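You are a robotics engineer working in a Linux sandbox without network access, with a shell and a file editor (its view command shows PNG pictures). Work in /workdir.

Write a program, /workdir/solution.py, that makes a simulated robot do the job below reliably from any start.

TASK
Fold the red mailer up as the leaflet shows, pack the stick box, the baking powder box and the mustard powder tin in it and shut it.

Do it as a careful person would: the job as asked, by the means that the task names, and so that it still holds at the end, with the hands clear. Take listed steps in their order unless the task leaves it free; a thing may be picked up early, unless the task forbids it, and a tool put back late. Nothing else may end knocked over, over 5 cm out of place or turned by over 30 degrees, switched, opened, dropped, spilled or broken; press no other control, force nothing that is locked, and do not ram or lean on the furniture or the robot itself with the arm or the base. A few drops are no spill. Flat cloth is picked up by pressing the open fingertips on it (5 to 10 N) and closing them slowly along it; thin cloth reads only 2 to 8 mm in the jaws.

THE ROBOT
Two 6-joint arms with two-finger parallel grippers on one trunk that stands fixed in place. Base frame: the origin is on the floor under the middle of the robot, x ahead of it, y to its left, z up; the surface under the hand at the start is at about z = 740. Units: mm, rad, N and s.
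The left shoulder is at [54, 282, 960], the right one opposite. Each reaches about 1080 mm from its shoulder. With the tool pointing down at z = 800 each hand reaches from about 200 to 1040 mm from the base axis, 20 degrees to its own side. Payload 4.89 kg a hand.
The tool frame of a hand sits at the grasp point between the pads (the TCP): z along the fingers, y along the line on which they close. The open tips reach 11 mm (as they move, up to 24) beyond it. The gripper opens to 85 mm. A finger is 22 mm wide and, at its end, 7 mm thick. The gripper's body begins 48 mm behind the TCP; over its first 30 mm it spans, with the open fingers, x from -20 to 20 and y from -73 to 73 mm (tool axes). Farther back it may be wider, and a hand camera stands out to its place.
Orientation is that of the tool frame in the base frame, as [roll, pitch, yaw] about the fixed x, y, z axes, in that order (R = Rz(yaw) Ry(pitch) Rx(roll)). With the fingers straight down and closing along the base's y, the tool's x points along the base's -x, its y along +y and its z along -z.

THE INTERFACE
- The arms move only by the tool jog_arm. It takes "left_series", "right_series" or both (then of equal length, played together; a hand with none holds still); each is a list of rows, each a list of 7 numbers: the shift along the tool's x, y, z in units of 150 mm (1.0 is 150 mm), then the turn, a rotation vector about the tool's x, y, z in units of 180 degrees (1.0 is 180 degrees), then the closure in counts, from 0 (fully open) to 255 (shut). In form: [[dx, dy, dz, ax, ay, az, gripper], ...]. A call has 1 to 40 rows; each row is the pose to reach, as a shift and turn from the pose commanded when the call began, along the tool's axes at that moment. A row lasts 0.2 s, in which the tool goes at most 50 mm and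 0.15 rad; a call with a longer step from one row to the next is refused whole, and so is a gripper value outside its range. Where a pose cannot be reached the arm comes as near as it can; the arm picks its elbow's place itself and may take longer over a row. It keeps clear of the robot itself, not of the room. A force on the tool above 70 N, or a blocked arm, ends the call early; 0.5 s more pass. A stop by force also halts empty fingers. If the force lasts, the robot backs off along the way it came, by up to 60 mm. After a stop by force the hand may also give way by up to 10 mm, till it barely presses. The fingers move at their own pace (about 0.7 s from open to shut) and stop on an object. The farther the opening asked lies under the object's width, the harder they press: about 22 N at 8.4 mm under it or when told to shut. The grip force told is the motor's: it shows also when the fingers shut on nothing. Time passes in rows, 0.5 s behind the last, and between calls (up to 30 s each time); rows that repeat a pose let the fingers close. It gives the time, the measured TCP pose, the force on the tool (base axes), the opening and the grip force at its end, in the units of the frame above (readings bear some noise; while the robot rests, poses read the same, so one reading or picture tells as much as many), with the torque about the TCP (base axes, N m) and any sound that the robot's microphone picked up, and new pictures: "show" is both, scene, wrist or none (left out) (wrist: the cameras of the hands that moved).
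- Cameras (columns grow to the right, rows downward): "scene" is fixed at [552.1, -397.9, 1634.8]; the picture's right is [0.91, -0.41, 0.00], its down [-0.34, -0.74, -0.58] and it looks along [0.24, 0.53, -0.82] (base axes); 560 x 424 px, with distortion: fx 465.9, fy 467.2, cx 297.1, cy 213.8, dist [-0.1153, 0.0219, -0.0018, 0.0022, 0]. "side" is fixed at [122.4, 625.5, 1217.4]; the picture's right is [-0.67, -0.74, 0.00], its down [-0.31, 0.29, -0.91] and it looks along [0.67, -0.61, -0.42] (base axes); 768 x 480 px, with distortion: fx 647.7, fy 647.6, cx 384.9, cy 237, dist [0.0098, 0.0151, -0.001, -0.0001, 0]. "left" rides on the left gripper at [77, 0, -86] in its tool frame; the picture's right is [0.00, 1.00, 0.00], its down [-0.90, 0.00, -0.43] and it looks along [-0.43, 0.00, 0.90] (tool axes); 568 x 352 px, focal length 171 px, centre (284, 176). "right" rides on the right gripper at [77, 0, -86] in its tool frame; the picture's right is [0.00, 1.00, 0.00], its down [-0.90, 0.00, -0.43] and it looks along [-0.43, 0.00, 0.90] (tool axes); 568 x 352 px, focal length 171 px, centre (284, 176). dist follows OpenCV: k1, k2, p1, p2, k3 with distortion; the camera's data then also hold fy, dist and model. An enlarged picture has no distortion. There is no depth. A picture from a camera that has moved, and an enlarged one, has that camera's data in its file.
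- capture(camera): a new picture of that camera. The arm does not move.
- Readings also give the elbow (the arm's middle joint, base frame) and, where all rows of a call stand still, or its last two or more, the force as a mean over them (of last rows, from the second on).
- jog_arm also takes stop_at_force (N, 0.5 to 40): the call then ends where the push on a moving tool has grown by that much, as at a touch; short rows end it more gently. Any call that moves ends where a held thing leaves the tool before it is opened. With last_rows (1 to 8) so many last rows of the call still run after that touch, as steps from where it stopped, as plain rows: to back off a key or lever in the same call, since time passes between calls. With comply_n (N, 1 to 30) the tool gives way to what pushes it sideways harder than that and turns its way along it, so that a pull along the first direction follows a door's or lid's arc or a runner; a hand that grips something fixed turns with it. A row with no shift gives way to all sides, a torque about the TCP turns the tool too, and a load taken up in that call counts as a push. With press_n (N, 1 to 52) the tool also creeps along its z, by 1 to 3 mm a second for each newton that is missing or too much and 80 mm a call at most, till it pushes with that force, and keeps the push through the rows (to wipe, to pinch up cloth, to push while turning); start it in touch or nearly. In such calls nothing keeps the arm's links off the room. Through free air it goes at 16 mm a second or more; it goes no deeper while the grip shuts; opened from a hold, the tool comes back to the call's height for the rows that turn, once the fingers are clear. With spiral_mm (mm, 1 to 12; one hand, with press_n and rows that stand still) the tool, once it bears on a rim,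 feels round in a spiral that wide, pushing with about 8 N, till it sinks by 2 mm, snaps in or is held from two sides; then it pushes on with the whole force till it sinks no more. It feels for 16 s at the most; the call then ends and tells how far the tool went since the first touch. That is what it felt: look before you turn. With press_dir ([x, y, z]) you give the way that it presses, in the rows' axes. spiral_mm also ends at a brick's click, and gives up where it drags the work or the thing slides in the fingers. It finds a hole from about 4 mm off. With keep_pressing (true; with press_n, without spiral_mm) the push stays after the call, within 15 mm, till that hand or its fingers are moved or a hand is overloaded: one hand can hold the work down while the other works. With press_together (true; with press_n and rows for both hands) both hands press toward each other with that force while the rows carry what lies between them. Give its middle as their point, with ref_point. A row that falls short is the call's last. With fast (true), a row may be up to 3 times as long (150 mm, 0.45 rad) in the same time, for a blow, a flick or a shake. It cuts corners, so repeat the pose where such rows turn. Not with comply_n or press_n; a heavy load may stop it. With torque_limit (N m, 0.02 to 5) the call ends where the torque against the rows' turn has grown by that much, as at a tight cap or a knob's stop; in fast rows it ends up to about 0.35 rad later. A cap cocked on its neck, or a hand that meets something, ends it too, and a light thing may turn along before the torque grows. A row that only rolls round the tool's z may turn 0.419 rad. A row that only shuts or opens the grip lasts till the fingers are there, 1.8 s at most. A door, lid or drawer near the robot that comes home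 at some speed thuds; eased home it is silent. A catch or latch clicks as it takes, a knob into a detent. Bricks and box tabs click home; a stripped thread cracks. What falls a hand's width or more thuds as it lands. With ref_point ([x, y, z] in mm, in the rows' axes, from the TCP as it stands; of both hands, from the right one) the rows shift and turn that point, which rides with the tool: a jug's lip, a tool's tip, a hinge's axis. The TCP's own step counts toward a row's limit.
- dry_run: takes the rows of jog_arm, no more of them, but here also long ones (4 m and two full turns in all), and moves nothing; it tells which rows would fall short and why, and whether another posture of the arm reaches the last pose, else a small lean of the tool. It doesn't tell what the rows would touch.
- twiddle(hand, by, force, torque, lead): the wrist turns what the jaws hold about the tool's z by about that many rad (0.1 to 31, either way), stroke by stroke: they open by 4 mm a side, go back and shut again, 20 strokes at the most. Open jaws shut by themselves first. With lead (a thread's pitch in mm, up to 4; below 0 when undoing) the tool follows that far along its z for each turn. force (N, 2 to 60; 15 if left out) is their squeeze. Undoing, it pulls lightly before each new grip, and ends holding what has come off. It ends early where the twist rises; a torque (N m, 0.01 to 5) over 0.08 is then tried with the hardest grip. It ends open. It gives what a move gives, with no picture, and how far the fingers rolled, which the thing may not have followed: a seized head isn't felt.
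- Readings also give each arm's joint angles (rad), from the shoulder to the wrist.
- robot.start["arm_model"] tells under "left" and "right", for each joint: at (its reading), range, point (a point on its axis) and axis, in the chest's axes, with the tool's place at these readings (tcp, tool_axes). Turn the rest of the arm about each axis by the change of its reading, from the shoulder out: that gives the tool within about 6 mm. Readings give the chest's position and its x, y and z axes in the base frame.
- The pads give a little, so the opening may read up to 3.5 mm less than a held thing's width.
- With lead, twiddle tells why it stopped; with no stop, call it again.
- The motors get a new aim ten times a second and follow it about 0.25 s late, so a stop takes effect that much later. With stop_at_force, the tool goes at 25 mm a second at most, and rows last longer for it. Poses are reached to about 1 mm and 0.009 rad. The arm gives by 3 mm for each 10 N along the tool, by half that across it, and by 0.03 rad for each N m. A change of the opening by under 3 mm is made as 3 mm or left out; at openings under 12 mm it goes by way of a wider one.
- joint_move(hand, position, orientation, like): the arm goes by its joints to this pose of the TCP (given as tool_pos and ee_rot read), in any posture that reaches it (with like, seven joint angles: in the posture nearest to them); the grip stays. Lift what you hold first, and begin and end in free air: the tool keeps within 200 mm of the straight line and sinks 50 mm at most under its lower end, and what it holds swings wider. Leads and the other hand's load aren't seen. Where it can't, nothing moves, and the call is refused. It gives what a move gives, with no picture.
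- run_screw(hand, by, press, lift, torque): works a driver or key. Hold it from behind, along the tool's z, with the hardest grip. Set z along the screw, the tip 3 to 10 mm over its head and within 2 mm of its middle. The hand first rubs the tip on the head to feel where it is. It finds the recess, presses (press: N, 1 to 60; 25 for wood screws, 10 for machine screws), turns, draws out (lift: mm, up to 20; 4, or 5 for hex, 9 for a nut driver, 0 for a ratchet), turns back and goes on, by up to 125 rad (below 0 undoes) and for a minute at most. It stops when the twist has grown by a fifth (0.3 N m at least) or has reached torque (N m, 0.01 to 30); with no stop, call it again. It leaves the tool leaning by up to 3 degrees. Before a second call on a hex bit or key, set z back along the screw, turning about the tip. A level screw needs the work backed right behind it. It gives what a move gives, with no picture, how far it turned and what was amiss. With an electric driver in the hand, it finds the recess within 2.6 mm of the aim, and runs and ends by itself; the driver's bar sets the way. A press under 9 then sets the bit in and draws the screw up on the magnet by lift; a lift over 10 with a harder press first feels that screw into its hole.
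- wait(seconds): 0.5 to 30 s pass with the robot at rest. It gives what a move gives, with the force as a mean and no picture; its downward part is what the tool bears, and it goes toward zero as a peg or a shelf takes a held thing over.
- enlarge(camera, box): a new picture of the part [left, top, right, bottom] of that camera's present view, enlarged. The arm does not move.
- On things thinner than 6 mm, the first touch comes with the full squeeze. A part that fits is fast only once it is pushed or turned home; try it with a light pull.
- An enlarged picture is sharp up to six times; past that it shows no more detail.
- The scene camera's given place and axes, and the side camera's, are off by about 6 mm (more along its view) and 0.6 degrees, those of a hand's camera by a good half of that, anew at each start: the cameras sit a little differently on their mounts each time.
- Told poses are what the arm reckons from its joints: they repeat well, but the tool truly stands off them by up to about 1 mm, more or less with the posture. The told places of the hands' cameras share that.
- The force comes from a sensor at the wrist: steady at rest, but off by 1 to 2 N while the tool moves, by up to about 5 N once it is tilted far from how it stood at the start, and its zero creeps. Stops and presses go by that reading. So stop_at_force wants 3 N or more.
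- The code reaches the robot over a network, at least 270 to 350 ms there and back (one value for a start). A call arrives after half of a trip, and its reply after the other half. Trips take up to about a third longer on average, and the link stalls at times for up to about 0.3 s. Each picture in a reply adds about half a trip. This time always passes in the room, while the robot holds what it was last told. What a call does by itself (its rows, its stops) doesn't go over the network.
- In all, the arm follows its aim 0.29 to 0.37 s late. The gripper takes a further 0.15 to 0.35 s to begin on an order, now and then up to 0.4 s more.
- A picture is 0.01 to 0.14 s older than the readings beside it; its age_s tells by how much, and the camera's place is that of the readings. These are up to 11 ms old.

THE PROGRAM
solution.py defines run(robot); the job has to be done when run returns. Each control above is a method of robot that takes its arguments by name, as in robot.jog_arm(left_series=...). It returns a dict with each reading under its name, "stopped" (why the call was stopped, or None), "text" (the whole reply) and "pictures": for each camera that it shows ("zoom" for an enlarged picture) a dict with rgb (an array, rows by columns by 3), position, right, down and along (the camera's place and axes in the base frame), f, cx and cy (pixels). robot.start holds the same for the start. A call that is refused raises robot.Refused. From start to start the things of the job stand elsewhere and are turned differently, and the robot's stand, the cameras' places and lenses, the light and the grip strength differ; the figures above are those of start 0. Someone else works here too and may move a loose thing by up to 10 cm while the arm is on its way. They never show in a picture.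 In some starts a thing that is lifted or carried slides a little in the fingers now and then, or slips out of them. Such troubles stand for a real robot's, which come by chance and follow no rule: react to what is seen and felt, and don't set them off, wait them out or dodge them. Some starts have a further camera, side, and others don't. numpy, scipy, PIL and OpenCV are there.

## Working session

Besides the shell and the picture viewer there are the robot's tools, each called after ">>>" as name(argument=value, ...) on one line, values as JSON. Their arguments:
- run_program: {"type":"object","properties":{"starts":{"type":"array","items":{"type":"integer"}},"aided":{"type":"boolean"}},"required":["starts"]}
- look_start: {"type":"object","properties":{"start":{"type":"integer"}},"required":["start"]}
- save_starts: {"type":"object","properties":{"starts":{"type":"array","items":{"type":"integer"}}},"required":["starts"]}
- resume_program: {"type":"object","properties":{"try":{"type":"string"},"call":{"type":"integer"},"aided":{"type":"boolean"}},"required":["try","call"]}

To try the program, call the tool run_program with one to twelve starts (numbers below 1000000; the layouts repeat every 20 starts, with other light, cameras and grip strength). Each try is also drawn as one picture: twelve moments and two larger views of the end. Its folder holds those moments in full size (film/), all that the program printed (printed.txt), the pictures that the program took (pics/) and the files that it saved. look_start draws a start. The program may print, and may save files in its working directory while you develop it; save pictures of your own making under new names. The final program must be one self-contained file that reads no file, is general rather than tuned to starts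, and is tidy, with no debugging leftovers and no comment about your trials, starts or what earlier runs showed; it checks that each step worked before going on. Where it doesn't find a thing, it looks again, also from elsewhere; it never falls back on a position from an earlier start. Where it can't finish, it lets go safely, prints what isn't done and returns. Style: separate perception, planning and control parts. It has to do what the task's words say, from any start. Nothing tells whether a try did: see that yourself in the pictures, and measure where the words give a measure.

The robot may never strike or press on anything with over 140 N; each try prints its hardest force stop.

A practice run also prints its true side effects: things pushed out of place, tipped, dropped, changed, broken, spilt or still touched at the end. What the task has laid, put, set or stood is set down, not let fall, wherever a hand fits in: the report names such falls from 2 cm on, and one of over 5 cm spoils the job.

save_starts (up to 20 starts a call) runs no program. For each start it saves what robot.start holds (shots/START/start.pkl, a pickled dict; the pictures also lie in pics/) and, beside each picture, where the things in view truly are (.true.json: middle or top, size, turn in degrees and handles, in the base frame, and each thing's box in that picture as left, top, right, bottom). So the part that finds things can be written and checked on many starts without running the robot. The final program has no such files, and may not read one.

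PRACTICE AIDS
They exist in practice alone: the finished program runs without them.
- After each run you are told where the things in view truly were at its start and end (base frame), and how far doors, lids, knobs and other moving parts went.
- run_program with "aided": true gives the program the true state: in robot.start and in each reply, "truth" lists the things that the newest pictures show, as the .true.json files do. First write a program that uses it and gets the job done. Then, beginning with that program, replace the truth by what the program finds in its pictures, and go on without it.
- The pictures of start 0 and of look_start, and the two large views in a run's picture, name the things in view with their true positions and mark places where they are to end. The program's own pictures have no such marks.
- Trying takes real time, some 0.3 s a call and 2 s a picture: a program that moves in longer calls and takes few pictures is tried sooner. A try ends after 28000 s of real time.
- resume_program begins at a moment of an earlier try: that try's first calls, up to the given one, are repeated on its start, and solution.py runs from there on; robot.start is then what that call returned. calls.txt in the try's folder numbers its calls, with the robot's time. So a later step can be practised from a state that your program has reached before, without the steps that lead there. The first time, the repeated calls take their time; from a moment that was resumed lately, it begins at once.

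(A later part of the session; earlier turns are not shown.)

```bash
cd /workdir && cat src/g_job.py
```

```text
# ======================================================================================
# The job
# ======================================================================================
# Each step goes by the measured state, skips what is done and raises Trouble where it didn't work, so it can be run again.

def require(condition, complaint):
    if not condition:
        raise Trouble(complaint)


def find_everything(bench):
    views = bench.survey()
    for offset in (-70, 70, None):
        bench.table = Table(views, TABLE_LEVEL)
        cover, bench.mailer = bench.table.find_blank()
        if cover > 0.5:
            break
        require(offset, "the mailer isn't to be found")
        views = bench.survey(offset)
    bench.table.find_leaflet(bench.mailer)
    for hand in bench.arms:
        bench.calibrate(hand)
    for view in views:
        view.correct(bench.errors[view.hand])
    for thing in THINGS:
        bench.search(thing, views)


def park(bench, thing, span):
    """Carry a thing, low over the table, to a spot outside a span."""
    def plan(hand):
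        return plan_parking(bench.arms[hand], bench.table, bench.mailer, bench.others(thing), thing, bench.things[thing], span)

    hand, grip = bench.pick(thing, lambda hand: plan(hand)[0])
    _, spot, put = plan(hand)
    bench.carry(hand, grip.width, *bench.hands.route(hand, shifted(put, 12 * EZ, 0), grip.p[2] + 24))
    bench.lower(hand, put)
    bench.things[thing] = spot
    bench.release(hand)


def clear_the_way(bench):
    span = working_span(bench.mailer, working_frame(bench.table), bench.table)
    for thing in sorted(THINGS, key=lambda thing: -abs(bench.things[thing].origin[1])):
        if intrusion(thing, bench.things[thing], span) > 8:
            park(bench, thing, span)


def pry(bench, hand, flap, side, camera=1):
    """Raise a flat flap by friction on its cut edge and crease it over, while the other hand holds the card down."""
    hands = bench.hands
    up, clear, over, off = ([bench.placed(pose, side) for pose in way] for way in prying(flap, camera))
    inward = bench.mailer.frame.R @ (PANELS[flap.name].outward * (-side, -1, 0))
    start = shifted(up[0], -5 * inward)
    bench.travel(hand, shifted(start, 60 * EZ))
    if bench.angle(flap.name, side) < 14:
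        hands.move(hand, shifted(start, 6 * EZ))
        hands.move(hand, shifted(start, -5 * EZ), step=1, stop_at_force=4)
        for newtons in (*range(6, flap.push - 3, 8), flap.push):
            hands.press(hand, newtons, inward)
            require((hands.aim[hand].p - start.p) @ inward < 35, "the fingers found no hold on the card's edge")
        edge = hands.aim[hand]
        hands.move(hand, *[shifted(edge, pose.p - up[0].p) for pose in up[1:]],
                   press_n=flap.push, press_dir=list(map(float, inward @ edge.R)))
        hands.move(hand, *clear, step=6)
    hands.move(hand, *over, step=6)
    hands.move(hand, *off, step=15)
    bench.expect(flap_angles(flap, flap.rest), side)
    bench.look(hand, [sided(flap.name, side)])
    require(raised(bench, flap, side), "a flap didn't come up")


def raised(bench, flap, side):
    return sum(bench.angle(name, side) for name in flap_angles(flap, 0)) > flap.rest - 17


def raise_a_flap(bench, flaps):
    """See that one of these flaps stands up from the blank, wherever that lies; returns the flap and its side."""
    for flap, side in flaps:
        if raised(bench, flap, side):
            return flap, side
    flap, side, hand, camera, R = plan_prying(bench.arms, bench.table, bench.mailer.frame, flaps)
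    bench.rest(hand)
    planned_at = bench.mailer.frame
    bench.hold_down(other(hand), flap, bench.placed(standing(flap.anchor, R, 5), side), flap.press)
    bench.look(hand)
    require(apart(planned_at, bench.mailer.frame) < 15, "the blank has moved")
    pry(bench, hand, flap, side, camera)
    return flap, side


def place_the_blank(bench):
    """Draw the blank by a raised flap to where both arms can fold it."""
    goal = working_frame(bench.table)
    for _ in range(5):
        if apart(bench.mailer.frame, goal) < 20:
            return
        flap, side = raise_a_flap(bench, list(product((FRONT_FLAP, WING_FLAP), (1, -1))))
        hand, camera, frames = plan_drag(bench.arms, bench.table, bench.mailer, goal, flap, side)
        bench.release(hand)
        bench.rest(other(hand))
        bench.look(hand, [sided(flap.name, side)])
        require(apart(frames[0], bench.mailer.frame) < 30, "the blank has moved")
        way = [mirrored(pose, side) for pose in handle_grip(flap, camera)]
        bench.travel(hand, bench.placed(way[0]))
        bench.hands.move(hand, *map(bench.placed, way[1:]), step=15)
        bench.pinch(hand, "raised flap", 1, 9)
        eased = shifted(way[-1], EZ * np.clip(0.3 * bench.hands.force(hand)[2], 0, 4), 0)
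        bench.hands.move(hand, *[frame.pose(eased) for frame in frames], step=12, turn=0.06)
        bench.mailer = Mailer(frames[-1], bench.mailer.angles)
        bench.hands.move(hand, *map(bench.placed, way[::-1]), step=10)
        bench.look(hand, [sided(flap.name, side)], 25)
    raise Trouble("the blank doesn't come to its place")


def hold_side(bench, side):
    """Hold the blank down by the flat side panel opposite the hand that works."""
    pose = bench.placed(standing((-200, 0), leaning(25, 180, FRONT), 5), side)
    if bench.hold_down(HANDS[-side], "side panel", pose, 30):
        bench.look(HANDS[side])


def crease(bench, side, pushing, angles, entry, back, step=8):
    """Get behind a flap by way of the entry offsets, push it from the first angle to the second, and let it return to the third."""
    first, most, last = angles
    bench.reach(side, shifted(pushing(first), entry[0]))
    bench.work(side, [shifted(pushing(first), entry[1]), pushing(first)], step=20)
    bench.work(side, map(pushing, np.linspace(first, most, 24)), step=step)
    bench.work(side, map(pushing, np.linspace(most, last, 10)), step=2 * step)
    bench.draw_back(HANDS[side], back)


def lift_the_lid(bench, side):
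    """Crease the back wall's fold by lifting the lid by its raised wing."""
    hand = HANDS[side]
    bench.hold_down(other(hand), "base", bench.placed(standing((-30, -10), leaning(35, 180, FRONT), 5), side), 30)
    bench.look(hand, [sided(WING, side)])
    back, wing = bench.angle("back"), bench.angle(WING, side)
    bench.reach(side, wing_grip(back, wing, 85, 40))
    bench.work(side, [wing_grip(back, wing, 27, 40), wing_grip(back, wing)], step=20)
    bench.pinch(hand, "wing", 1, 6)
    bench.work(side, [wing_grip(angle, wing) for angle in np.linspace(back, 70, 16)], step=10)
    bench.work(side, [wing_grip(angle, wing) for angle in np.linspace(70, 35, 6)], step=20)
    bench.draw_back(hand, 60, 40)
    bench.expect({"back": 32})
    bench.look(hand, ["back", sided(WING, side)])
    require(bench.angle("back") > 22, "the lid didn't come up")


def raise_the_walls(bench):
    raise_a_flap(bench, [(FRONT_FLAP, 1), (FRONT_FLAP, -1)])
    side = 1 if bench.angle("back") > 22 else raise_a_flap(bench, [(WING_FLAP, 1), (WING_FLAP, -1)])[1]
    if bench.angle("back") <= 22:
        lift_the_lid(bench, side)
    if bench.angle("back") < 66:
        hold_side(bench, side)
        crease(bench, side, pushing_back_wall, (20, 165, 65), (vec(110, 0, 20), vec(90, 0, 0)), 130, 15)
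        bench.expect({"back": 77})
        bench.look(HANDS[side], ["back", "front", sided(WING, side)])
        require(bench.angle("back") >= 66, "the back wall doesn't stay up")
    if bench.angle("front") < 68:
        hold_side(bench, side)
        crease(bench, side, pushing_front_wall, (bench.angle("front") - 20, 160, 65), (vec(0, -40, 30), vec(0, -25, 5)), 70)
        bench.expect({"front": 78})
        bench.look(HANDS[side], ["front", "back"])
        require(bench.angle("front") >= 68, "the front wall doesn't stay up")


def turn_in_the_ears(bench):
    for side in (1, -1):
        ears = [ear for ear in (FRONT_EAR, BACK_EAR) if bench.angle(ear, side) < 72]
        if ears:
            hold_side(bench, side)
            for ear in ears:
                crease(bench, side, partial(pushing_ear, ear), (-25, 168, 70), (vec(90, 0, 50), vec(45, 0, 5)), 130)
                bench.expect({ear: 85}, side)
            bench.look(HANDS[side], ["front", "back"] + [sided(ear, side) for ear in ears])
            require(all(bench.angle(ear, side) >= 72 for ear in ears), "an ear doesn't stay in")


def hold_ears(bench, side):
    """Press on the ears of a side, which sets the front and back wall upright for the other side's inner wall."""
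    hand, hands = HANDS[side], bench.hands
    for _ in range(3):
        bench.look(hand, ["front", "back"])
        poses = [on_ears(*walls) for walls in np.linspace((bench.angle("front"), bench.angle("back")), (90, 90), 5)]
        bench.reach(side, shifted(poses[0], 45 * EZ))
        bench.holds[hand] = Hold("ears", None, 60, 60)
        bench.work(side, [shifted(poses[0], 14 * EZ)])
        bench.work(side, [shifted(poses[0], -16 * EZ)], step=3, stop_at_force=4)
        for a, b in zip(poses, poses[1:]):
            hands.press(hand, 8, rows=3)
            hands.press(hand, 8, rows=2, width=b.width, by=(bench.placed(b, side).p - bench.placed(a, side).p) * (1, 1, 0))
        hands.press(hand, 20, rows=6, keep_pressing=True)
        if abs(hands.aim[hand].p[2] - bench.placed(poses[-1], side).p[2] + 3) < 6:
            return
    raise Trouble("the fingers find no hold on the ears")


def locked(bench, side):
    return abs(bench.angle(OUTER, side) - 90) < 12 and abs(sum(bench.angle(name, side) for name in (OUTER, TOP, INNER)) - 270) < 25


def clear_the_wing(bench, side):
    """Bend a wing and the lid back, out of the way of the inner wall and of the hand that folds it."""
    def bend_back(pushing, name, angles, rest):
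        crease(bench, side, partial(pushing, bench.mailer.angles), angles, (vec(0, -20, 60), vec(0, -10, 25)), 70, 12)
        bench.expect({name: rest}, side)
        bench.look(HANDS[side], ["back", "lid", sided(WING, side)])

    upright = locked(bench, -side)
    if bench.angle(WING, side) > (22 if upright else 65):
        bend_back(bending_wing, WING, (bench.angle(WING, side) + 20, -55, 10), 0)
    if upright and wing_room(bench.mailer.angles, side) < 3:
        lid = bench.angle("lid")
        most = 2 * min(lid, 0) - 1.5 * max(bench.angle(WING, side), 0) - 24
        bend_back(bending_lid, "lid", (lid + 12, most, lid + 5), most / 2 + 8)
        require(wing_room(bench.mailer.angles, side) > 1, "a wing stays in the way")


def fold_side(bench, side):
    """Raise the outer wall, roll the inner wall over the ears and press its tabs into the slots."""
    if locked(bench, side):
        return
    hand, hands, creases = HANDS[side], bench.hands, [sided(name, side) for name in (OUTER, INNER)]
    if locked(bench, -side):
        bench.hold_wall(-side, standing((EAR_X, -5), leaning(30, -90, FRONT), 35, 10))
    else:
        inside = standing(INNER_FLAP.anchor, leaning(15, 205, heading(220)), 5)
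        bench.hold_down(other(hand), "inside", bench.placed(inside, side), INNER_FLAP.press, 120)
    bench.look(hand, ["front", "back", sided(WING, side)])
    clear_the_wing(bench, side)
    if bench.angle(OUTER, side) < 28:
        if not raised(bench, INNER_FLAP, side):
            pry(bench, hand, INNER_FLAP, side)
        bench.reach(side, inner_wall_grip(0, 75, 110, 40))
        bench.work(side, [inner_wall_grip(0, 75, width=40)], step=20)
        bench.pinch(hand, "inner wall", 1, 6)
        bench.work(side, [inner_wall_grip(outer, 75 + outer / 4) for outer in range(11, 89, 11)], step=20, stop_at_force=30)
        bench.work(side, [inner_wall_grip(outer, 75 + outer / 4) for outer in (65, 50)], step=20)
        bench.draw_back(hand, 45, 50)
        bench.expect(side_angles(38, 87, 6), side)
        bench.look(hand, creases)
        require(bench.angle(OUTER, side) >= 28, "the outer wall doesn't stay up")
    start = rolling(45, 138)
    bench.reach(side, shifted(start, vec(70, 0, 15)))
    bench.work(side, [shifted(start, 45 * EX), start], step=12)
    bench.holds[hand] = Hold("rolled wall", 55, 80, 0)
    bench.work(side, [rolling(*row) for row in stages([(45, 138), (70, 158), (90, 180), (90, 200), (90, 215)], 4)], step=12)
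    bench.expect({**side_angles(90, 213, 7), FRONT_EAR: 90, BACK_EAR: 90}, side)
    if not locked(bench, -side):
        hold_ears(bench, -side)
    bench.work(side, [rolling(*row) for row in stages([(90, 215), (90, 235), (90, 250), (90, 260)], 4)], step=12)
    bench.work(side, [locking(28, hands.aim[hand].width)])
    bench.pinch(hand, "doubled wall", 6, 14)
    hands.set_opening(hand, 15)
    bench.work(side, [locking(13, 15)], step=5)
    clicks = hands.clicks
    for _ in range(3):
        hands.press(hand, 12)
        hands.press(hand, 12, width=0)
        hands.press(hand, 50, rows=6)
        hands.press(hand, 50, rows=9, width=16)
        if hands.clicks >= clicks + 2:
            break
    hands.move(hand, shifted(hands.aim[hand], 10 * EZ))
    hands.sync(hand)
    bench.release(hand)
    if not locked(bench, -side):
        bench.release(other(hand))
    sprung = bench.mailer.folded({sided(name, side): angle for name, angle in side_angles(57, 174, 40).items()})
    bench.expect(WALLS_UP, side)
    bench.look(hand, ["front", "back", sided(WING, side), *creases], 12, sprung if hands.clicks < clicks + 2 else None)
    require(locked(bench, side), "the side wall's tabs didn't go home")


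def fold_the_sides(bench):
    for side in sorted((1, -1), key=lambda side: -bench.angle(WING, side)):
        fold_side(bench, side)


def fold_wings_and_tuck(bench):
    for side in (-1, 1):
        if bench.angle(WING, side) < 80:
            bench.release(HANDS[side])
            bench.hold_wall(-side, wall_grip(30))
            bench.look(HANDS[side], [sided(WING, side), "lid"])
            pushing, first = partial(pushing_wing, bench.angle("lid")), bench.angle(WING, side) - 18
            crease(bench, side, pushing, (first, 182, 80), np.outer((-50, -25), pushing(first).R[:, 2]), 60, 12)
            bench.expect({WING: 91}, side)
            bench.look(HANDS[side], [sided(WING, side), "lid"])
            require(bench.angle(WING, side) >= 80, "a wing doesn't stay in")
    if bench.angle("tuck") < 30 or bench.angle("lid") > -26:
        bench.release("right")
        if bench.hold_wall(-1, wall_grip(30)):
            bench.look("right", ["lid", "tuck"])
        now = bench.angle("lid"), bench.angle("tuck")
        bench.reach(1, tuck_grip(*now, 115, 50))
        bench.work(1, [tuck_grip(*now, width=50)], step=20)
        bench.pinch("right", "tuck flap", 1, 6)
        bench.work(1, [tuck_grip(*row) for row in stages([now, (-72, 88), (-36, 44)], 10)], step=12)
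        bench.draw_back("right", 60, 50)
        bench.expect({"lid": -35, "tuck": 44})
        bench.look("right", ["lid", "tuck"])
        require(bench.angle("tuck") >= 30 and bench.angle("lid") <= -26, "the lid doesn't stay back")


def look_inside(bench, hand, thing):
    """Measure the box from above; returns the place in its frame where a thing lies in it, or None."""
    bench.rest(other(hand))
    for pose in OVERHEAD:
        bench.travel(hand, bench.placed(pose))
        view = bench.view(hand, around(bench.mailer.frame.point([(0, 0, 0), (0, 0, 70)]), 125))
        if not bench.locate(view):
            bench.look(hand, wander=25)
        frame = bench.mailer.frame
        for overlap, at in find_thing(view, thing, TABLE_LEVEL + CARD):
            if overlap > 0.72 and over_the_base(frame, at):
                bench.things[thing] = at
                return Frame(frame.local(at.origin), at.yaw - frame.yaw)
    return None


def leave_in_the_box(bench, hand, put):
    bench.hands.set_opening(hand, put.width + 5)
    del bench.holds[hand]
    bench.hands.move(hand, bench.placed(shifted(put, 95 * EZ, put.width + 5)), step=15)


def put_in(bench, packing):
    thing, hands, put = packing.thing, bench.hands, packing_grip(packing, packing.spot, GRIP_HEIGHT)

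    def plan(hand):
        grip = plan_packing_grip(bench.arms[hand], bench.table, bench.mailer, bench.others(thing), packing, bench.things[thing])
        require(grip, f"the {thing.name} can't be gripped where it lies")
        return grip

    hand, grip = bench.pick(thing, plan)
    beside = shifted(put, vec(200 * bench.arms[hand].inward, -35, 22), 0)
    bench.carry(hand, grip.width, *hands.route(hand, bench.placed(beside), grip.p[2] + 24))
    bench.look(other(hand))
    bench.rest(other(hand))
    way = shifted(beside, 63 * EZ), shifted(put, vec(0, -70, 85)), shifted(put, 85 * EZ)
    bench.carry(hand, grip.width, *map(bench.placed, way))
    if bench.lower(hand, bench.placed(put)) > 12:
        bench.carry(hand, grip.width, *map(bench.placed, way[::-1]))
        bench.carry(hand, grip.width, *hands.route(hand, shifted(grip, 20 * EZ, 0)))
        raise Trouble(f"the {thing.name} doesn't go into the box")
    leave_in_the_box(bench, hand, put)
    return hand


def put_right(bench, hand, packing, at):
    """Grip a thing that has come to lie off its spot in the box, and shift it there."""
    take, put = packing_grip(packing, at.origin, 4), packing_grip(packing, packing.spot, 4)
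    bench.travel(hand, bench.placed(shifted(opened(take, 8), 95 * EZ)))
    bench.grip(hand, packing.thing, bench.placed(take), 8)
    bench.carry(hand, put.width, bench.placed(shifted(take, 4 * EZ)), bench.placed(shifted(put, 4 * EZ)))
    bench.lower(hand, bench.placed(put))
    leave_in_the_box(bench, hand, put)


def push_home(bench, hand, push, at):
    start = max(push.start, at.origin @ push.way - push.gap - 6)
    bench.travel(hand, bench.placed(pushing_thing(push, at.origin, start, 105)))
    poses = [pushing_thing(push, at.origin, along) for along in (start, push.goal - push.gap, push.goal - push.gap - 4)]
    bench.hands.move(hand, bench.placed(shifted(poses[0], 16 * EZ)), step=15)
    require(not bench.hands.move(hand, bench.placed(poses[0]), step=6, stop_at_force=5), "the fingers don't fit in")
    bench.hands.move(hand, *map(bench.placed, poses[1:]), step=8)
    bench.hands.move(hand, bench.placed(shifted(poses[-1], 100 * EZ)), step=20)


def pack(bench, packing):
    """Put a thing in and push it to its place, clear of the next one's spot."""
    thing, push = packing.thing, packing.push
    hand = bench.hand_for(thing) if thing in bench.things else "right"
    outside = thing in bench.things and not over_the_base(bench.mailer.frame, bench.things[thing], 70)
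    at = None if outside else look_inside(bench, hand, thing)
    if at is None:
        hand = put_in(bench, packing)
        at = look_inside(bench, hand, thing)
    for _ in range(3):
        require(at, f"the {thing.name} isn't to be seen in the box")
        if not clear_of_the_lid(thing, at) and abs(at.origin[0] - packing.spot[0]) < 8:
            put_right(bench, hand, packing, at)
        elif push and at.origin @ push.way < push.goal - 5:
            push_home(bench, hand, push, at)
        else:
            return
        at = look_inside(bench, hand, thing)


def pack_the_things(bench):
    for packing in PACKINGS:
        pack(bench, packing)
    for thing in THINGS:
        require(look_inside(bench, "right", thing), f"the {thing.name} isn't to be seen in the box")


def lower_the_lid(bench):
    """Bring the lid down with the tuck flap folded under it, till the flap is inside the front wall."""
    bench.hold_wall(-1, wall_grip(30))
    bench.look("right", ["lid", "tuck"])
    lid, tuck = bench.angle("lid"), bench.angle("tuck")
    keys = [(lid, tuck, 50)] + [key for key in ((-16, 44, 50), (0, 52, 52), (12, 68, 50)) if key[0] > lid and key[1] >= tuck - 5]
    start = lowering_lid(*keys[0])
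    bench.reach(1, shifted(start, vec(0, 15, 30)))
    bench.work(1, [shifted(start, 15 * EY), start], step=15)
    bench.work(1, [lowering_lid(*row) for row in stages(keys + [(14, 85, 48), (14, 100, 46), (14, 114, 44)], 5)], step=10)
    bench.rest("left")
    keys = (14, 114, 44), (30, 114, 40), (45, 114, 38), (55, 114, 36), (66, 114, 34)
    bench.work(1, [lowering_lid(*row) for row in stages(keys, 5)], step=10)
    bench.work(1, [tucking(*row) for row in stages([(66, 114, 34, 34), (73, 106, 27, 36), (79, 98, 17, 40)], 5)], step=10)
    bench.work(1, [pressing_lid(*row) for row in stages([(79, 46), (82, 85)], 9) + [(85, 85), (88, 85), (90, 85)]], step=6)


def shut_the_lid(bench):
    hands, lowered = bench.hands, bench.angle("lid") > 70
    if lowered:
        bench.reach(1, shifted(pressing_lid(bench.angle("lid"), 85), 40 * EZ))
        bench.work(1, [pressing_lid(bench.angle("lid"), 85)], step=10)
    else:
        lower_the_lid(bench)
    hands.press("right", 25 if lowered else 10, rows=8)
    proud = hands.aim["right"].p[2] - bench.placed(pressing_lid(90, 85)).p[2]
    hands.move("right", shifted(hands.aim["right"], 40 * EZ), step=8)
    hands.sync("right")
    hands.move("right", shifted(hands.aim["right"], bench.mailer.frame.R @ vec(0, -100, 120)))
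    bench.expect({"lid": 90, "tuck": 88})
    bench.look("right", ["lid", "tuck"], 15, bench.mailer.folded({"lid": 78, "tuck": 100}), profile_lookouts(bench.mailer.frame))
    require(proud < 4 and bench.angle("lid") > 86, "the lid doesn't stay shut")


def recover(bench):
    """Let go of everything and measure the mailer afresh."""
    for hand in bench.arms:
        bench.let_go(hand)
    if bench.mailer is not None:
        bench.rest("left")
        bench.look("right", [name for name in HINGES if name not in (TOP, sided(TOP, -1))], 25)


STEPS = (("find the mailer and the things", find_everything), ("clear the way", clear_the_way),
         ("draw the blank to the middle", place_the_blank), ("raise the front and back wall", raise_the_walls),
         ("turn in the ears", turn_in_the_ears), ("fold the side walls", fold_the_sides),
         ("fold the wings and the tuck flap", fold_wings_and_tuck), ("pack the things", pack_the_things),
         ("shut the lid", shut_the_lid))


def run(robot):
    bench = Bench(robot)
    for index, (name, step) in enumerate(STEPS):
        for tries_left in (3, 2, 1, 0):
            try:
                step(bench)
                break
            except (Trouble, robot.Refused) as trouble:
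                print(f"{name}: {trouble}")
                try:
                    recover(bench)
                except (Trouble, robot.Refused) as trouble:
                    print(f"{name}: {trouble}")
                if not tries_left:
                    print("Not done:", "; ".join(name for name, _ in STEPS[index:]))
                    return
    for hand in bench.arms:
        bench.rest(hand)
    print("The mailer is folded, packed and shut.")
```

```bash
cd /workdir && cat src/f_control.py
```

```text
# ======================================================================================
# Control
# ======================================================================================

class Hands:
    """Moves the two hands along poses given in the base frame, and takes their pictures."""

    def __init__(self, robot):
        self.robot, self.readings = robot, dict(robot.start)
        self.arms = {hand: Arm(model, robot.start["chest position"]) for hand, model in robot.start["arm_model"].items()}
        self.aim = {hand: self.measured(hand)._replace(width=min(self.opening(hand), MAX_OPENING)) for hand in self.arms}
        self.clicks = 0
        self.readings.update(size=robot.start["pictures"]["left"]["rgb"].shape[:2], f=robot.start["pictures"]["left"]["f"])

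    def measured(self, hand):
        R = Rotation.from_euler("xyz", self.readings[hand + "_ee_rot"]).as_matrix()
        return Pose(vec(*self.readings[hand + "_tool_pos"]), R)

    def force(self, hand):
        return vec(*self.readings[hand + "_wrist_force"])

    def opening(self, hand):
        return self.readings[hand + "_gripper_width"]

    def sync(self, hand, share=1.0):
        """Go on from where the hand really is, or from so far towards it."""
        aim, real = self.aim[hand], self.measured(hand)
        self.aim[hand] = Pose(aim.p + share * (real.p - aim.p), aim.R @ rot(share * rotvec(aim.R.T @ real.R)), aim.width)

    def rows(self, paths, step, turn):
        """The paths cut into rows that are short enough, with the opening changing evenly on the way."""
        last, rows = {hand: self.aim[hand] for hand in paths}, []
        for poses in zip(*paths.values()):
            ends = {hand: pose if pose.width is not None else pose._replace(width=last[hand].width)
                    for hand, pose in zip(paths, poses)}
            turns = {hand: rotvec(last[hand].R.T @ ends[hand].R) for hand in paths}
            count = int(np.ceil(max(max(np.linalg.norm(ends[hand].p - last[hand].p) / step,
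                                        np.linalg.norm(turns[hand]) / turn, 1) for hand in paths) - 1e-6))
            for t in np.arange(1, count + 1) / count:
                rows.append({hand: Pose(a.p + t * (ends[hand].p - a.p), a.R @ rot(t * turns[hand]),
                                        a.width + t * (ends[hand].width - a.width)) for hand, a in last.items()})
            last = ends
        return rows

    def _distance(self, row):
        return max(np.linalg.norm(pose.p - self.aim[hand].p) + 200 * np.linalg.norm(rotvec(pose.R.T @ self.aim[hand].R))
                   + abs(pose.width - self.opening(hand)) / 4 for hand, pose in row.items())

    def follow(self, paths, step=40, turn=0.14, carrying=False, **options):
        """Play paths ({hand: poses}) together. Tells whether a touch that was asked for, or a lost load, ended them."""
        rows, interruptions = self.rows(paths, step, turn), 0
        while rows:
            batch = rows[:40]
            while any(np.linalg.norm(rotvec(self.aim[hand].R.T @ row[hand].R)) > 2.8 for row in batch for hand in row):
                batch = batch[:-1]
            series = {}
            for hand in paths:
                start = self.aim[hand]
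                series[hand + "_series"] = [[*map(float, (row[hand].p - start.p) @ start.R / 150),
                                             *map(float, rotvec(start.R.T @ row[hand].R) / np.pi),
                                             int(round(np.clip(255 - 3 * row[hand].width, 0, 255)))] for row in batch]
            reply = self.robot.jog_arm(**series, **options)
            self.readings.update(reply)
            self.clicks += sum(line.count("click") for line in reply["text"].splitlines() if line.startswith("heard"))
            self.aim.update(batch[-1])
            rows, stop, short = rows[len(batch):], reply["stopped"], "short by" in reply["text"]
            if stop or short or "press_n" in options:
                for hand in paths:
                    self.sync(hand)
            if stop and ("as was asked" in stop or carrying and "left the tool" in stop):
                return True
            if stop and "left the tool" in stop and interruptions < 4:
                # Card that springs off the fingers ends a call like a thing that is lost: go on from here.
                interruptions += 1
                reached = min(range(len(batch)), key=lambda i: self._distance(batch[i]))
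                for hand in paths:
                    self.aim[hand] = self.aim[hand]._replace(width=batch[reached][hand].width)
                rest = batch[min(reached + 1, len(batch) - 1):] + rows
                rows = self.rows({hand: [row[hand] for row in rest] for hand in paths}, step, turn)
            elif stop:
                raise Trouble(stop)
            elif short and self._distance({hand: pose._replace(width=self.opening(hand)) for hand, pose in batch[-1].items()}) > 15:
                raise Trouble("a pose is out of reach")
        return False

    def move(self, hand, *poses, **options):
        return self.follow({hand: poses}, **options)

    def set_opening(self, hand, width):
        self.move(hand, *[self.aim[hand]._replace(width=width)] * 2)

    def press(self, hand, newtons, direction=-EZ, rows=4, width=None, by=np.zeros(3), **options):
        pose = shifted(self.aim[hand], by, width)
        self.move(hand, *[pose] * rows, press_n=newtons, press_dir=list(map(float, unit(direction) @ pose.R)), **options)

    def route(self, hand, goal, height=0):
        """Poses that lead up to a height, across with the last joint staying in its range, and down to the goal."""
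        arm, start = self.arms[hand], self.aim[hand]
        a, b = (Pose(vec(*pose.p[:2], max(pose.p[2], height)), pose.R) for pose in (start, goal))
        across = []
        for t in np.linspace(0, 1, 9)[1:]:
            p, z = a.p + t * (b.p - a.p), unit((1 - t) * a.R[:, 2] + t * b.R[:, 2])
            width = None if goal.width is None else start.width + min(1, 2 * t) * (goal.width - start.width)
            across.append(Pose(p, arm.with_spin(p, z, (1 - t) * arm.spin(a) + t * arm.spin(b)), width))
        return [a] + across + [goal]

    def fly_both(self, goals, height=0):
        self.follow({hand: self.route(hand, goal, height) for hand, goal in goals.items()}, step=45)

    def picture(self, hand, points=None):
        """A picture from a hand's camera, of all that it sees or enlarged to what holds these points."""
        pose = self.measured(hand)
        height, width = self.readings["size"]
        box = np.array([0, 0, width, height], float)
        if points is not None:
            seen = ((points - pose.p) @ pose.R - CAMERA_PLACE) @ CAMERA_AXES.T
            pixels = self.readings["f"] * seen[:, :2] / np.maximum(seen[:, 2:], 30) + box[2:] / 2
            low, high = np.clip(pixels.min(0), 0, box[2:]), np.clip(pixels.max(0), 0, box[2:])
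            half = box[2:] / 2 * np.clip(((high - low + 16) / box[2:]).max(), 0.2, 1)
            middle = np.clip((low + high) / 2, half, box[2:] - half)
            box = np.r_[middle - half, middle + half]
        return self.robot.enlarge(camera=hand, box=[int(v) for v in box])["pictures"]["zoom"], pose




Hold = namedtuple("Hold", "name width lift back")  # what a hand holds, and the opening and way by which it lets go


class Bench:
    """What is known of the table, the mailer and the things, and the hands' ways of looking at and handling them."""

    def __init__(self, robot):
        self.hands = Hands(robot)
        self.arms = self.hands.arms
        self.white = {hand: table_white(robot.start["pictures"][hand], TABLE_LEVEL) for hand in self.arms}
        self.errors = {hand: np.zeros(6) for hand in self.arms}
        self.table = self.mailer = None
        self.things = {}
        self.holds = {}

    def angle(self, name, side=1):
        return self.mailer.angles[sided(name, side)]

    def expect(self, angles, side=1):
        self.mailer = self.mailer.folded({sided(name, side): angle for name, angle in angles.items()})

    def placed(self, pose, side=1):
        return self.mailer.frame.pose(mirrored(pose, side))

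    def others(self, thing):
        return {name: frame for name, frame in self.things.items() if name is not thing}

    # ---- moving

    def clearances(self, hand, pose):
        """The room to the card, to things on the table, to the leaflet, to the other arm and to the arm's limits."""
        balls = self.arms[hand].balls(pose)
        others = self.arms[other(hand)].balls(self.hands.aim[other(hand)])
        return vec((self.mailer.distance(balls[:, :3]) - balls[:, 3]).min(),
                   (balls[:, 2] - balls[:, 3]).min() - TABLE_LEVEL - THING_HEIGHT,
                   room(balls, self.table), gap(balls, others), self.arms[hand].margin(pose))

    def travel(self, hand, goal):
        """Let go of what the hand holds and go to a pose by the lowest route that is clear."""
        self.release(hand)
        ends = self.hands.aim[hand], goal._replace(width=self.hands.aim[hand].width if goal.width is None else goal.width)
        if np.linalg.norm(ends[0].p - goal.p) < 2 and np.allclose(ends[0].R, goal.R, atol=0.01) and ends[0].width == ends[1].width:
            return
        at_ends = [self.clearances(hand, end) for end in ends]

        def spare(pose):
            wanted = [free + 0.25 * np.linalg.norm(pose.p - end.p) for end, free in zip(ends, at_ends)]
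            return (self.clearances(hand, pose) - np.minimum(np.minimum(*wanted), 20)).min() + 4

        best, most = None, -np.inf
        for height in (0, 70, 120, 170, 230, 290, 350):
            route = self.hands.route(hand, ends[1], TABLE_LEVEL + height)
            least = min(spare(row[hand]) for row in self.hands.rows({hand: route}, 20, 0.2))
            if least > most:
                best, most = route, least
            if least >= 0:
                break
        self.hands.move(hand, *best, step=45)
        self.hands.sync(hand, 0.5)

    def rest(self, hand):
        self.travel(hand, Pose(vec(450, -480 * self.arms[hand].inward, TABLE_LEVEL + 340), DOWN))

    def work(self, side, poses, **options):
        """Move a side's hand along poses that are planned on the mailer."""
        return self.hands.move(HANDS[side], *[self.placed(pose, side) for pose in poses], **options)

    def reach(self, side, pose):
        self.travel(HANDS[side], self.placed(pose, side))

    def draw_back(self, hand, by, width=None):
        if width is not None:
            self.hands.set_opening(hand, width)
        self.hands.move(hand, withdrawn(self.hands.aim[hand], by))

    # ---- looking

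    def view(self, hand, points=None):
        view = View(hand, *self.hands.picture(hand, points), self.white[hand], self.errors[hand])
        view.hide(self.arms[other(hand)].balls(self.hands.aim[other(hand)]))
        return view

    def survey(self, offset=0):
        """Pictures of the whole table from high above."""
        views = []
        for x in (520 + offset, 740 + offset):
            self.hands.fly_both({hand: Pose(vec(x, -(260 + offset) * arm.inward, TABLE_LEVEL + 440), DOWN, MAX_OPENING)
                                 for hand, arm in self.arms.items()}, TABLE_LEVEL + 340)
            views += [self.view(hand) for hand in self.arms]
        return views

    def calibrate(self, hand):
        """Find a camera's mounting error and the blank's place from pictures of it taken from all round."""
        self.rest(other(hand))
        views = []
        for pose in calibration_poses(self.arms[hand], self.table, self.mailer.frame):
            self.travel(hand, pose)
            views.append(self.view(hand, around(self.mailer.corners(), 10)))
        start = fit_silhouette(views[0], self.mailer, (), 30)
        fit = fit_edges(views, start, np.r_[20, 20, 0, 5, np.zeros(len(HINGES))], np.zeros(6),
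                        (4, 4, 4, 0.5, 0.5, 0.5), (24, 14, 8, 4, 4, 2.5, 2.5))
        if support(fit) < 0.65:
            raise Trouble("the pictures of the blank don't agree")
        self.mailer, self.errors[hand] = fit.mailer, fit.error

    def look(self, hand, loose=(), wander=8, otherwise=None, first=()):
        """Measure anew where the mailer lies and how its loose creases stand, from further places if need be.

        `otherwise` is a second guess at the mailer, for a move that may have gone either way; `first` are poses to try first."""
        poses = [*first, *lookouts(self.mailer.frame, -self.arms[hand].inward)]
        for pose in [pose for pose in poses if self.clearances(hand, pose).min() > 5]:
            self.travel(hand, pose)
            view = self.view(hand, around(self.mailer.corners(), 2 * wander))
            if self.locate(view, loose, wander, otherwise):
                return
            wander = max(50, 2 * wander)
        raise Trouble("the mailer isn't to be made out")

    def locate(self, view, loose=(), wander=8, otherwise=None):
        fit = locate_mailer(view, [self.mailer] + [otherwise] * bool(otherwise), loose, self.errors[view.hand], wander)
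        good = support(fit) > 0.6 and mismatch(view, fit.mailer) < 0.05
        if good:
            self.mailer = fit.mailer
        return good

    def glance(self, hand, thing, radius, level=TABLE_LEVEL):
        """Look for a thing near its last place from where the hand is. Tells whether it was seen."""
        last = self.things[thing].origin
        fits = find_thing(self.view(hand, around(last[None], radius + thing.length / 2)), thing, level)
        fits = [frame for overlap, frame in fits if overlap > 0.78 and np.linalg.norm(frame.origin - last) < radius]
        if fits:
            self.things[thing] = fits[0]
        return bool(fits)

    def hand_for(self, thing):
        return "left" if self.things[thing].origin[1] > 0 else "right"

    def sight(self, thing):
        """Look at a thing from near by, from further sides if need be. Tells whether it was seen."""
        hand = self.hand_for(thing)
        poses = [pose for pose in thing_lookouts(self.arms[hand], self.things[thing].origin) if self.clearances(hand, pose).min() > 10]
        for pose in poses[:4]:
            self.travel(hand, pose)
            if self.glance(hand, thing, 130):
                return True
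        return False

    def search(self, thing, views=None):
        """Find a thing anywhere on the table."""
        for offset in (0, -70, 70):
            for frame in candidates(views or self.survey(offset), thing, self.table)[:3]:
                self.things[thing] = frame
                if self.sight(thing):
                    return
            self.things.pop(thing, None)
            views = None
        raise Trouble(f"the {thing.name} isn't to be found")

    # ---- holding the mailer

    def holds_by(self, hand, name):
        return hand in self.holds and self.holds[hand].name == name

    def hold_down(self, hand, name, pose, newtons, back=60):
        """Press the card on the table with the shut fingertips. Tells whether the hold is a new one."""
        if self.holds_by(hand, name):
            return False
        self.travel(hand, withdrawn(pose, back))
        self.hands.move(hand, pose)
        free = self.hands.force(hand)
        self.holds[hand] = Hold(name, None, 30, back)
        self.hands.press(hand, newtons, rows=8)
        strain = (self.hands.force(hand) - free) * (0.25, 0.25, 0)
        self.hands.press(hand, newtons, rows=5, by=strain, keep_pressing=True)
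        return True

    def hold_wall(self, side, grip):
        """Pinch a finished side wall. Tells whether the hold is a new one."""
        hand = HANDS[side]
        if self.holds_by(hand, "wall"):
            return False
        self.reach(side, withdrawn(grip._replace(width=30), 60))
        self.holds[hand] = Hold("wall", 24, 0, 80)
        self.work(side, [grip._replace(width=30)], step=20)
        self.pinch(hand, "side wall", 6, 16)
        return True

    def pinch(self, hand, name, least, most):
        self.hands.set_opening(hand, 0)
        if not least <= self.hands.opening(hand) <= most:
            raise Trouble(f"the fingers missed the {name}")

    def release(self, hand):
        if hand in self.holds:
            hold = self.holds.pop(hand)
            if hold.width:
                self.hands.set_opening(hand, hold.width)
            if hold.lift:
                self.hands.move(hand, shifted(self.hands.aim[hand], hold.lift * EZ), step=15)
                self.hands.sync(hand)
            if hold.back:
                self.draw_back(hand, hold.back)

    def let_go(self, hand):
        """From wherever a step has ended: set down or let go what the hand holds, and take it up and away."""
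        self.hands.sync(hand)
        if hand in self.holds and self.holds[hand].name in THINGS:
            self.lower(hand, shifted(self.hands.aim[hand], -120 * EZ))
        elif hand not in self.holds and self.hands.aim[hand].width < 1 < self.hands.opening(hand):
            self.hands.set_opening(hand, min(self.hands.opening(hand) + 25, MAX_OPENING))
        self.release(hand)
        if self.hands.aim[hand].p[2] < TABLE_LEVEL + 240:
            self.draw_back(hand, 70)

    # ---- handling things

    def carries(self, hand, span):
        return abs(self.hands.opening(hand) - span) < 5

    def pick(self, thing, plan):
        """Take a thing by the grip that plan(hand) gives for where it is last seen, just before the fingers go down."""
        if thing not in self.things or not self.sight(thing):
            self.search(thing)
        for _ in range(4):
            hand, seen = self.hand_for(thing), self.things[thing]
            self.travel(hand, shifted(opened(plan(hand)), 50 * EZ))
            if not self.glance(hand, thing, 130) and not self.sight(thing):
                self.search(thing)
            if np.linalg.norm(self.things[thing].origin - seen.origin) < 4:
                break
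        grip = plan(hand)
        self.travel(hand, shifted(opened(grip), 35 * EZ))
        self.grip(hand, thing, grip)
        return hand, grip

    def grip(self, hand, thing, grip, play=26):
        """Go down round a thing and shut the fingers on it."""
        blocked = self.hands.move(hand, opened(grip, play), step=10, stop_at_force=6)
        if not blocked:
            self.hands.move(hand, grip._replace(width=0), grip._replace(width=0))
        if blocked or not self.carries(hand, grip.width):
            self.hands.set_opening(hand, opened(grip, play).width)
            self.hands.move(hand, shifted(self.hands.aim[hand], 70 * EZ))
            raise Trouble(f"the fingers missed the {thing.name}")
        self.holds[hand] = Hold(thing, grip.width + 5, 60, 0)

    def carry(self, hand, span, *poses):
        lost = self.hands.move(hand, *[pose._replace(width=0) for pose in poses], step=30, carrying=True)
        thing = self.holds[hand].name
        self.things[thing] = Frame((*self.hands.aim[hand].p[:2], TABLE_LEVEL), 0)
        if lost or not self.carries(hand, span):
            self.holds[hand] = Hold(None, MAX_OPENING, 60, 0)
            raise Trouble(f"the {thing.name} slipped out of the fingers")

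    def lower(self, hand, pose):
        """Lower what the hand holds till it bears. Tells how far above the pose that is."""
        self.hands.move(hand, shifted(pose, -3 * EZ, 0), step=6, stop_at_force=4)
        return self.hands.aim[hand].p[2] - pose.p[2]
```

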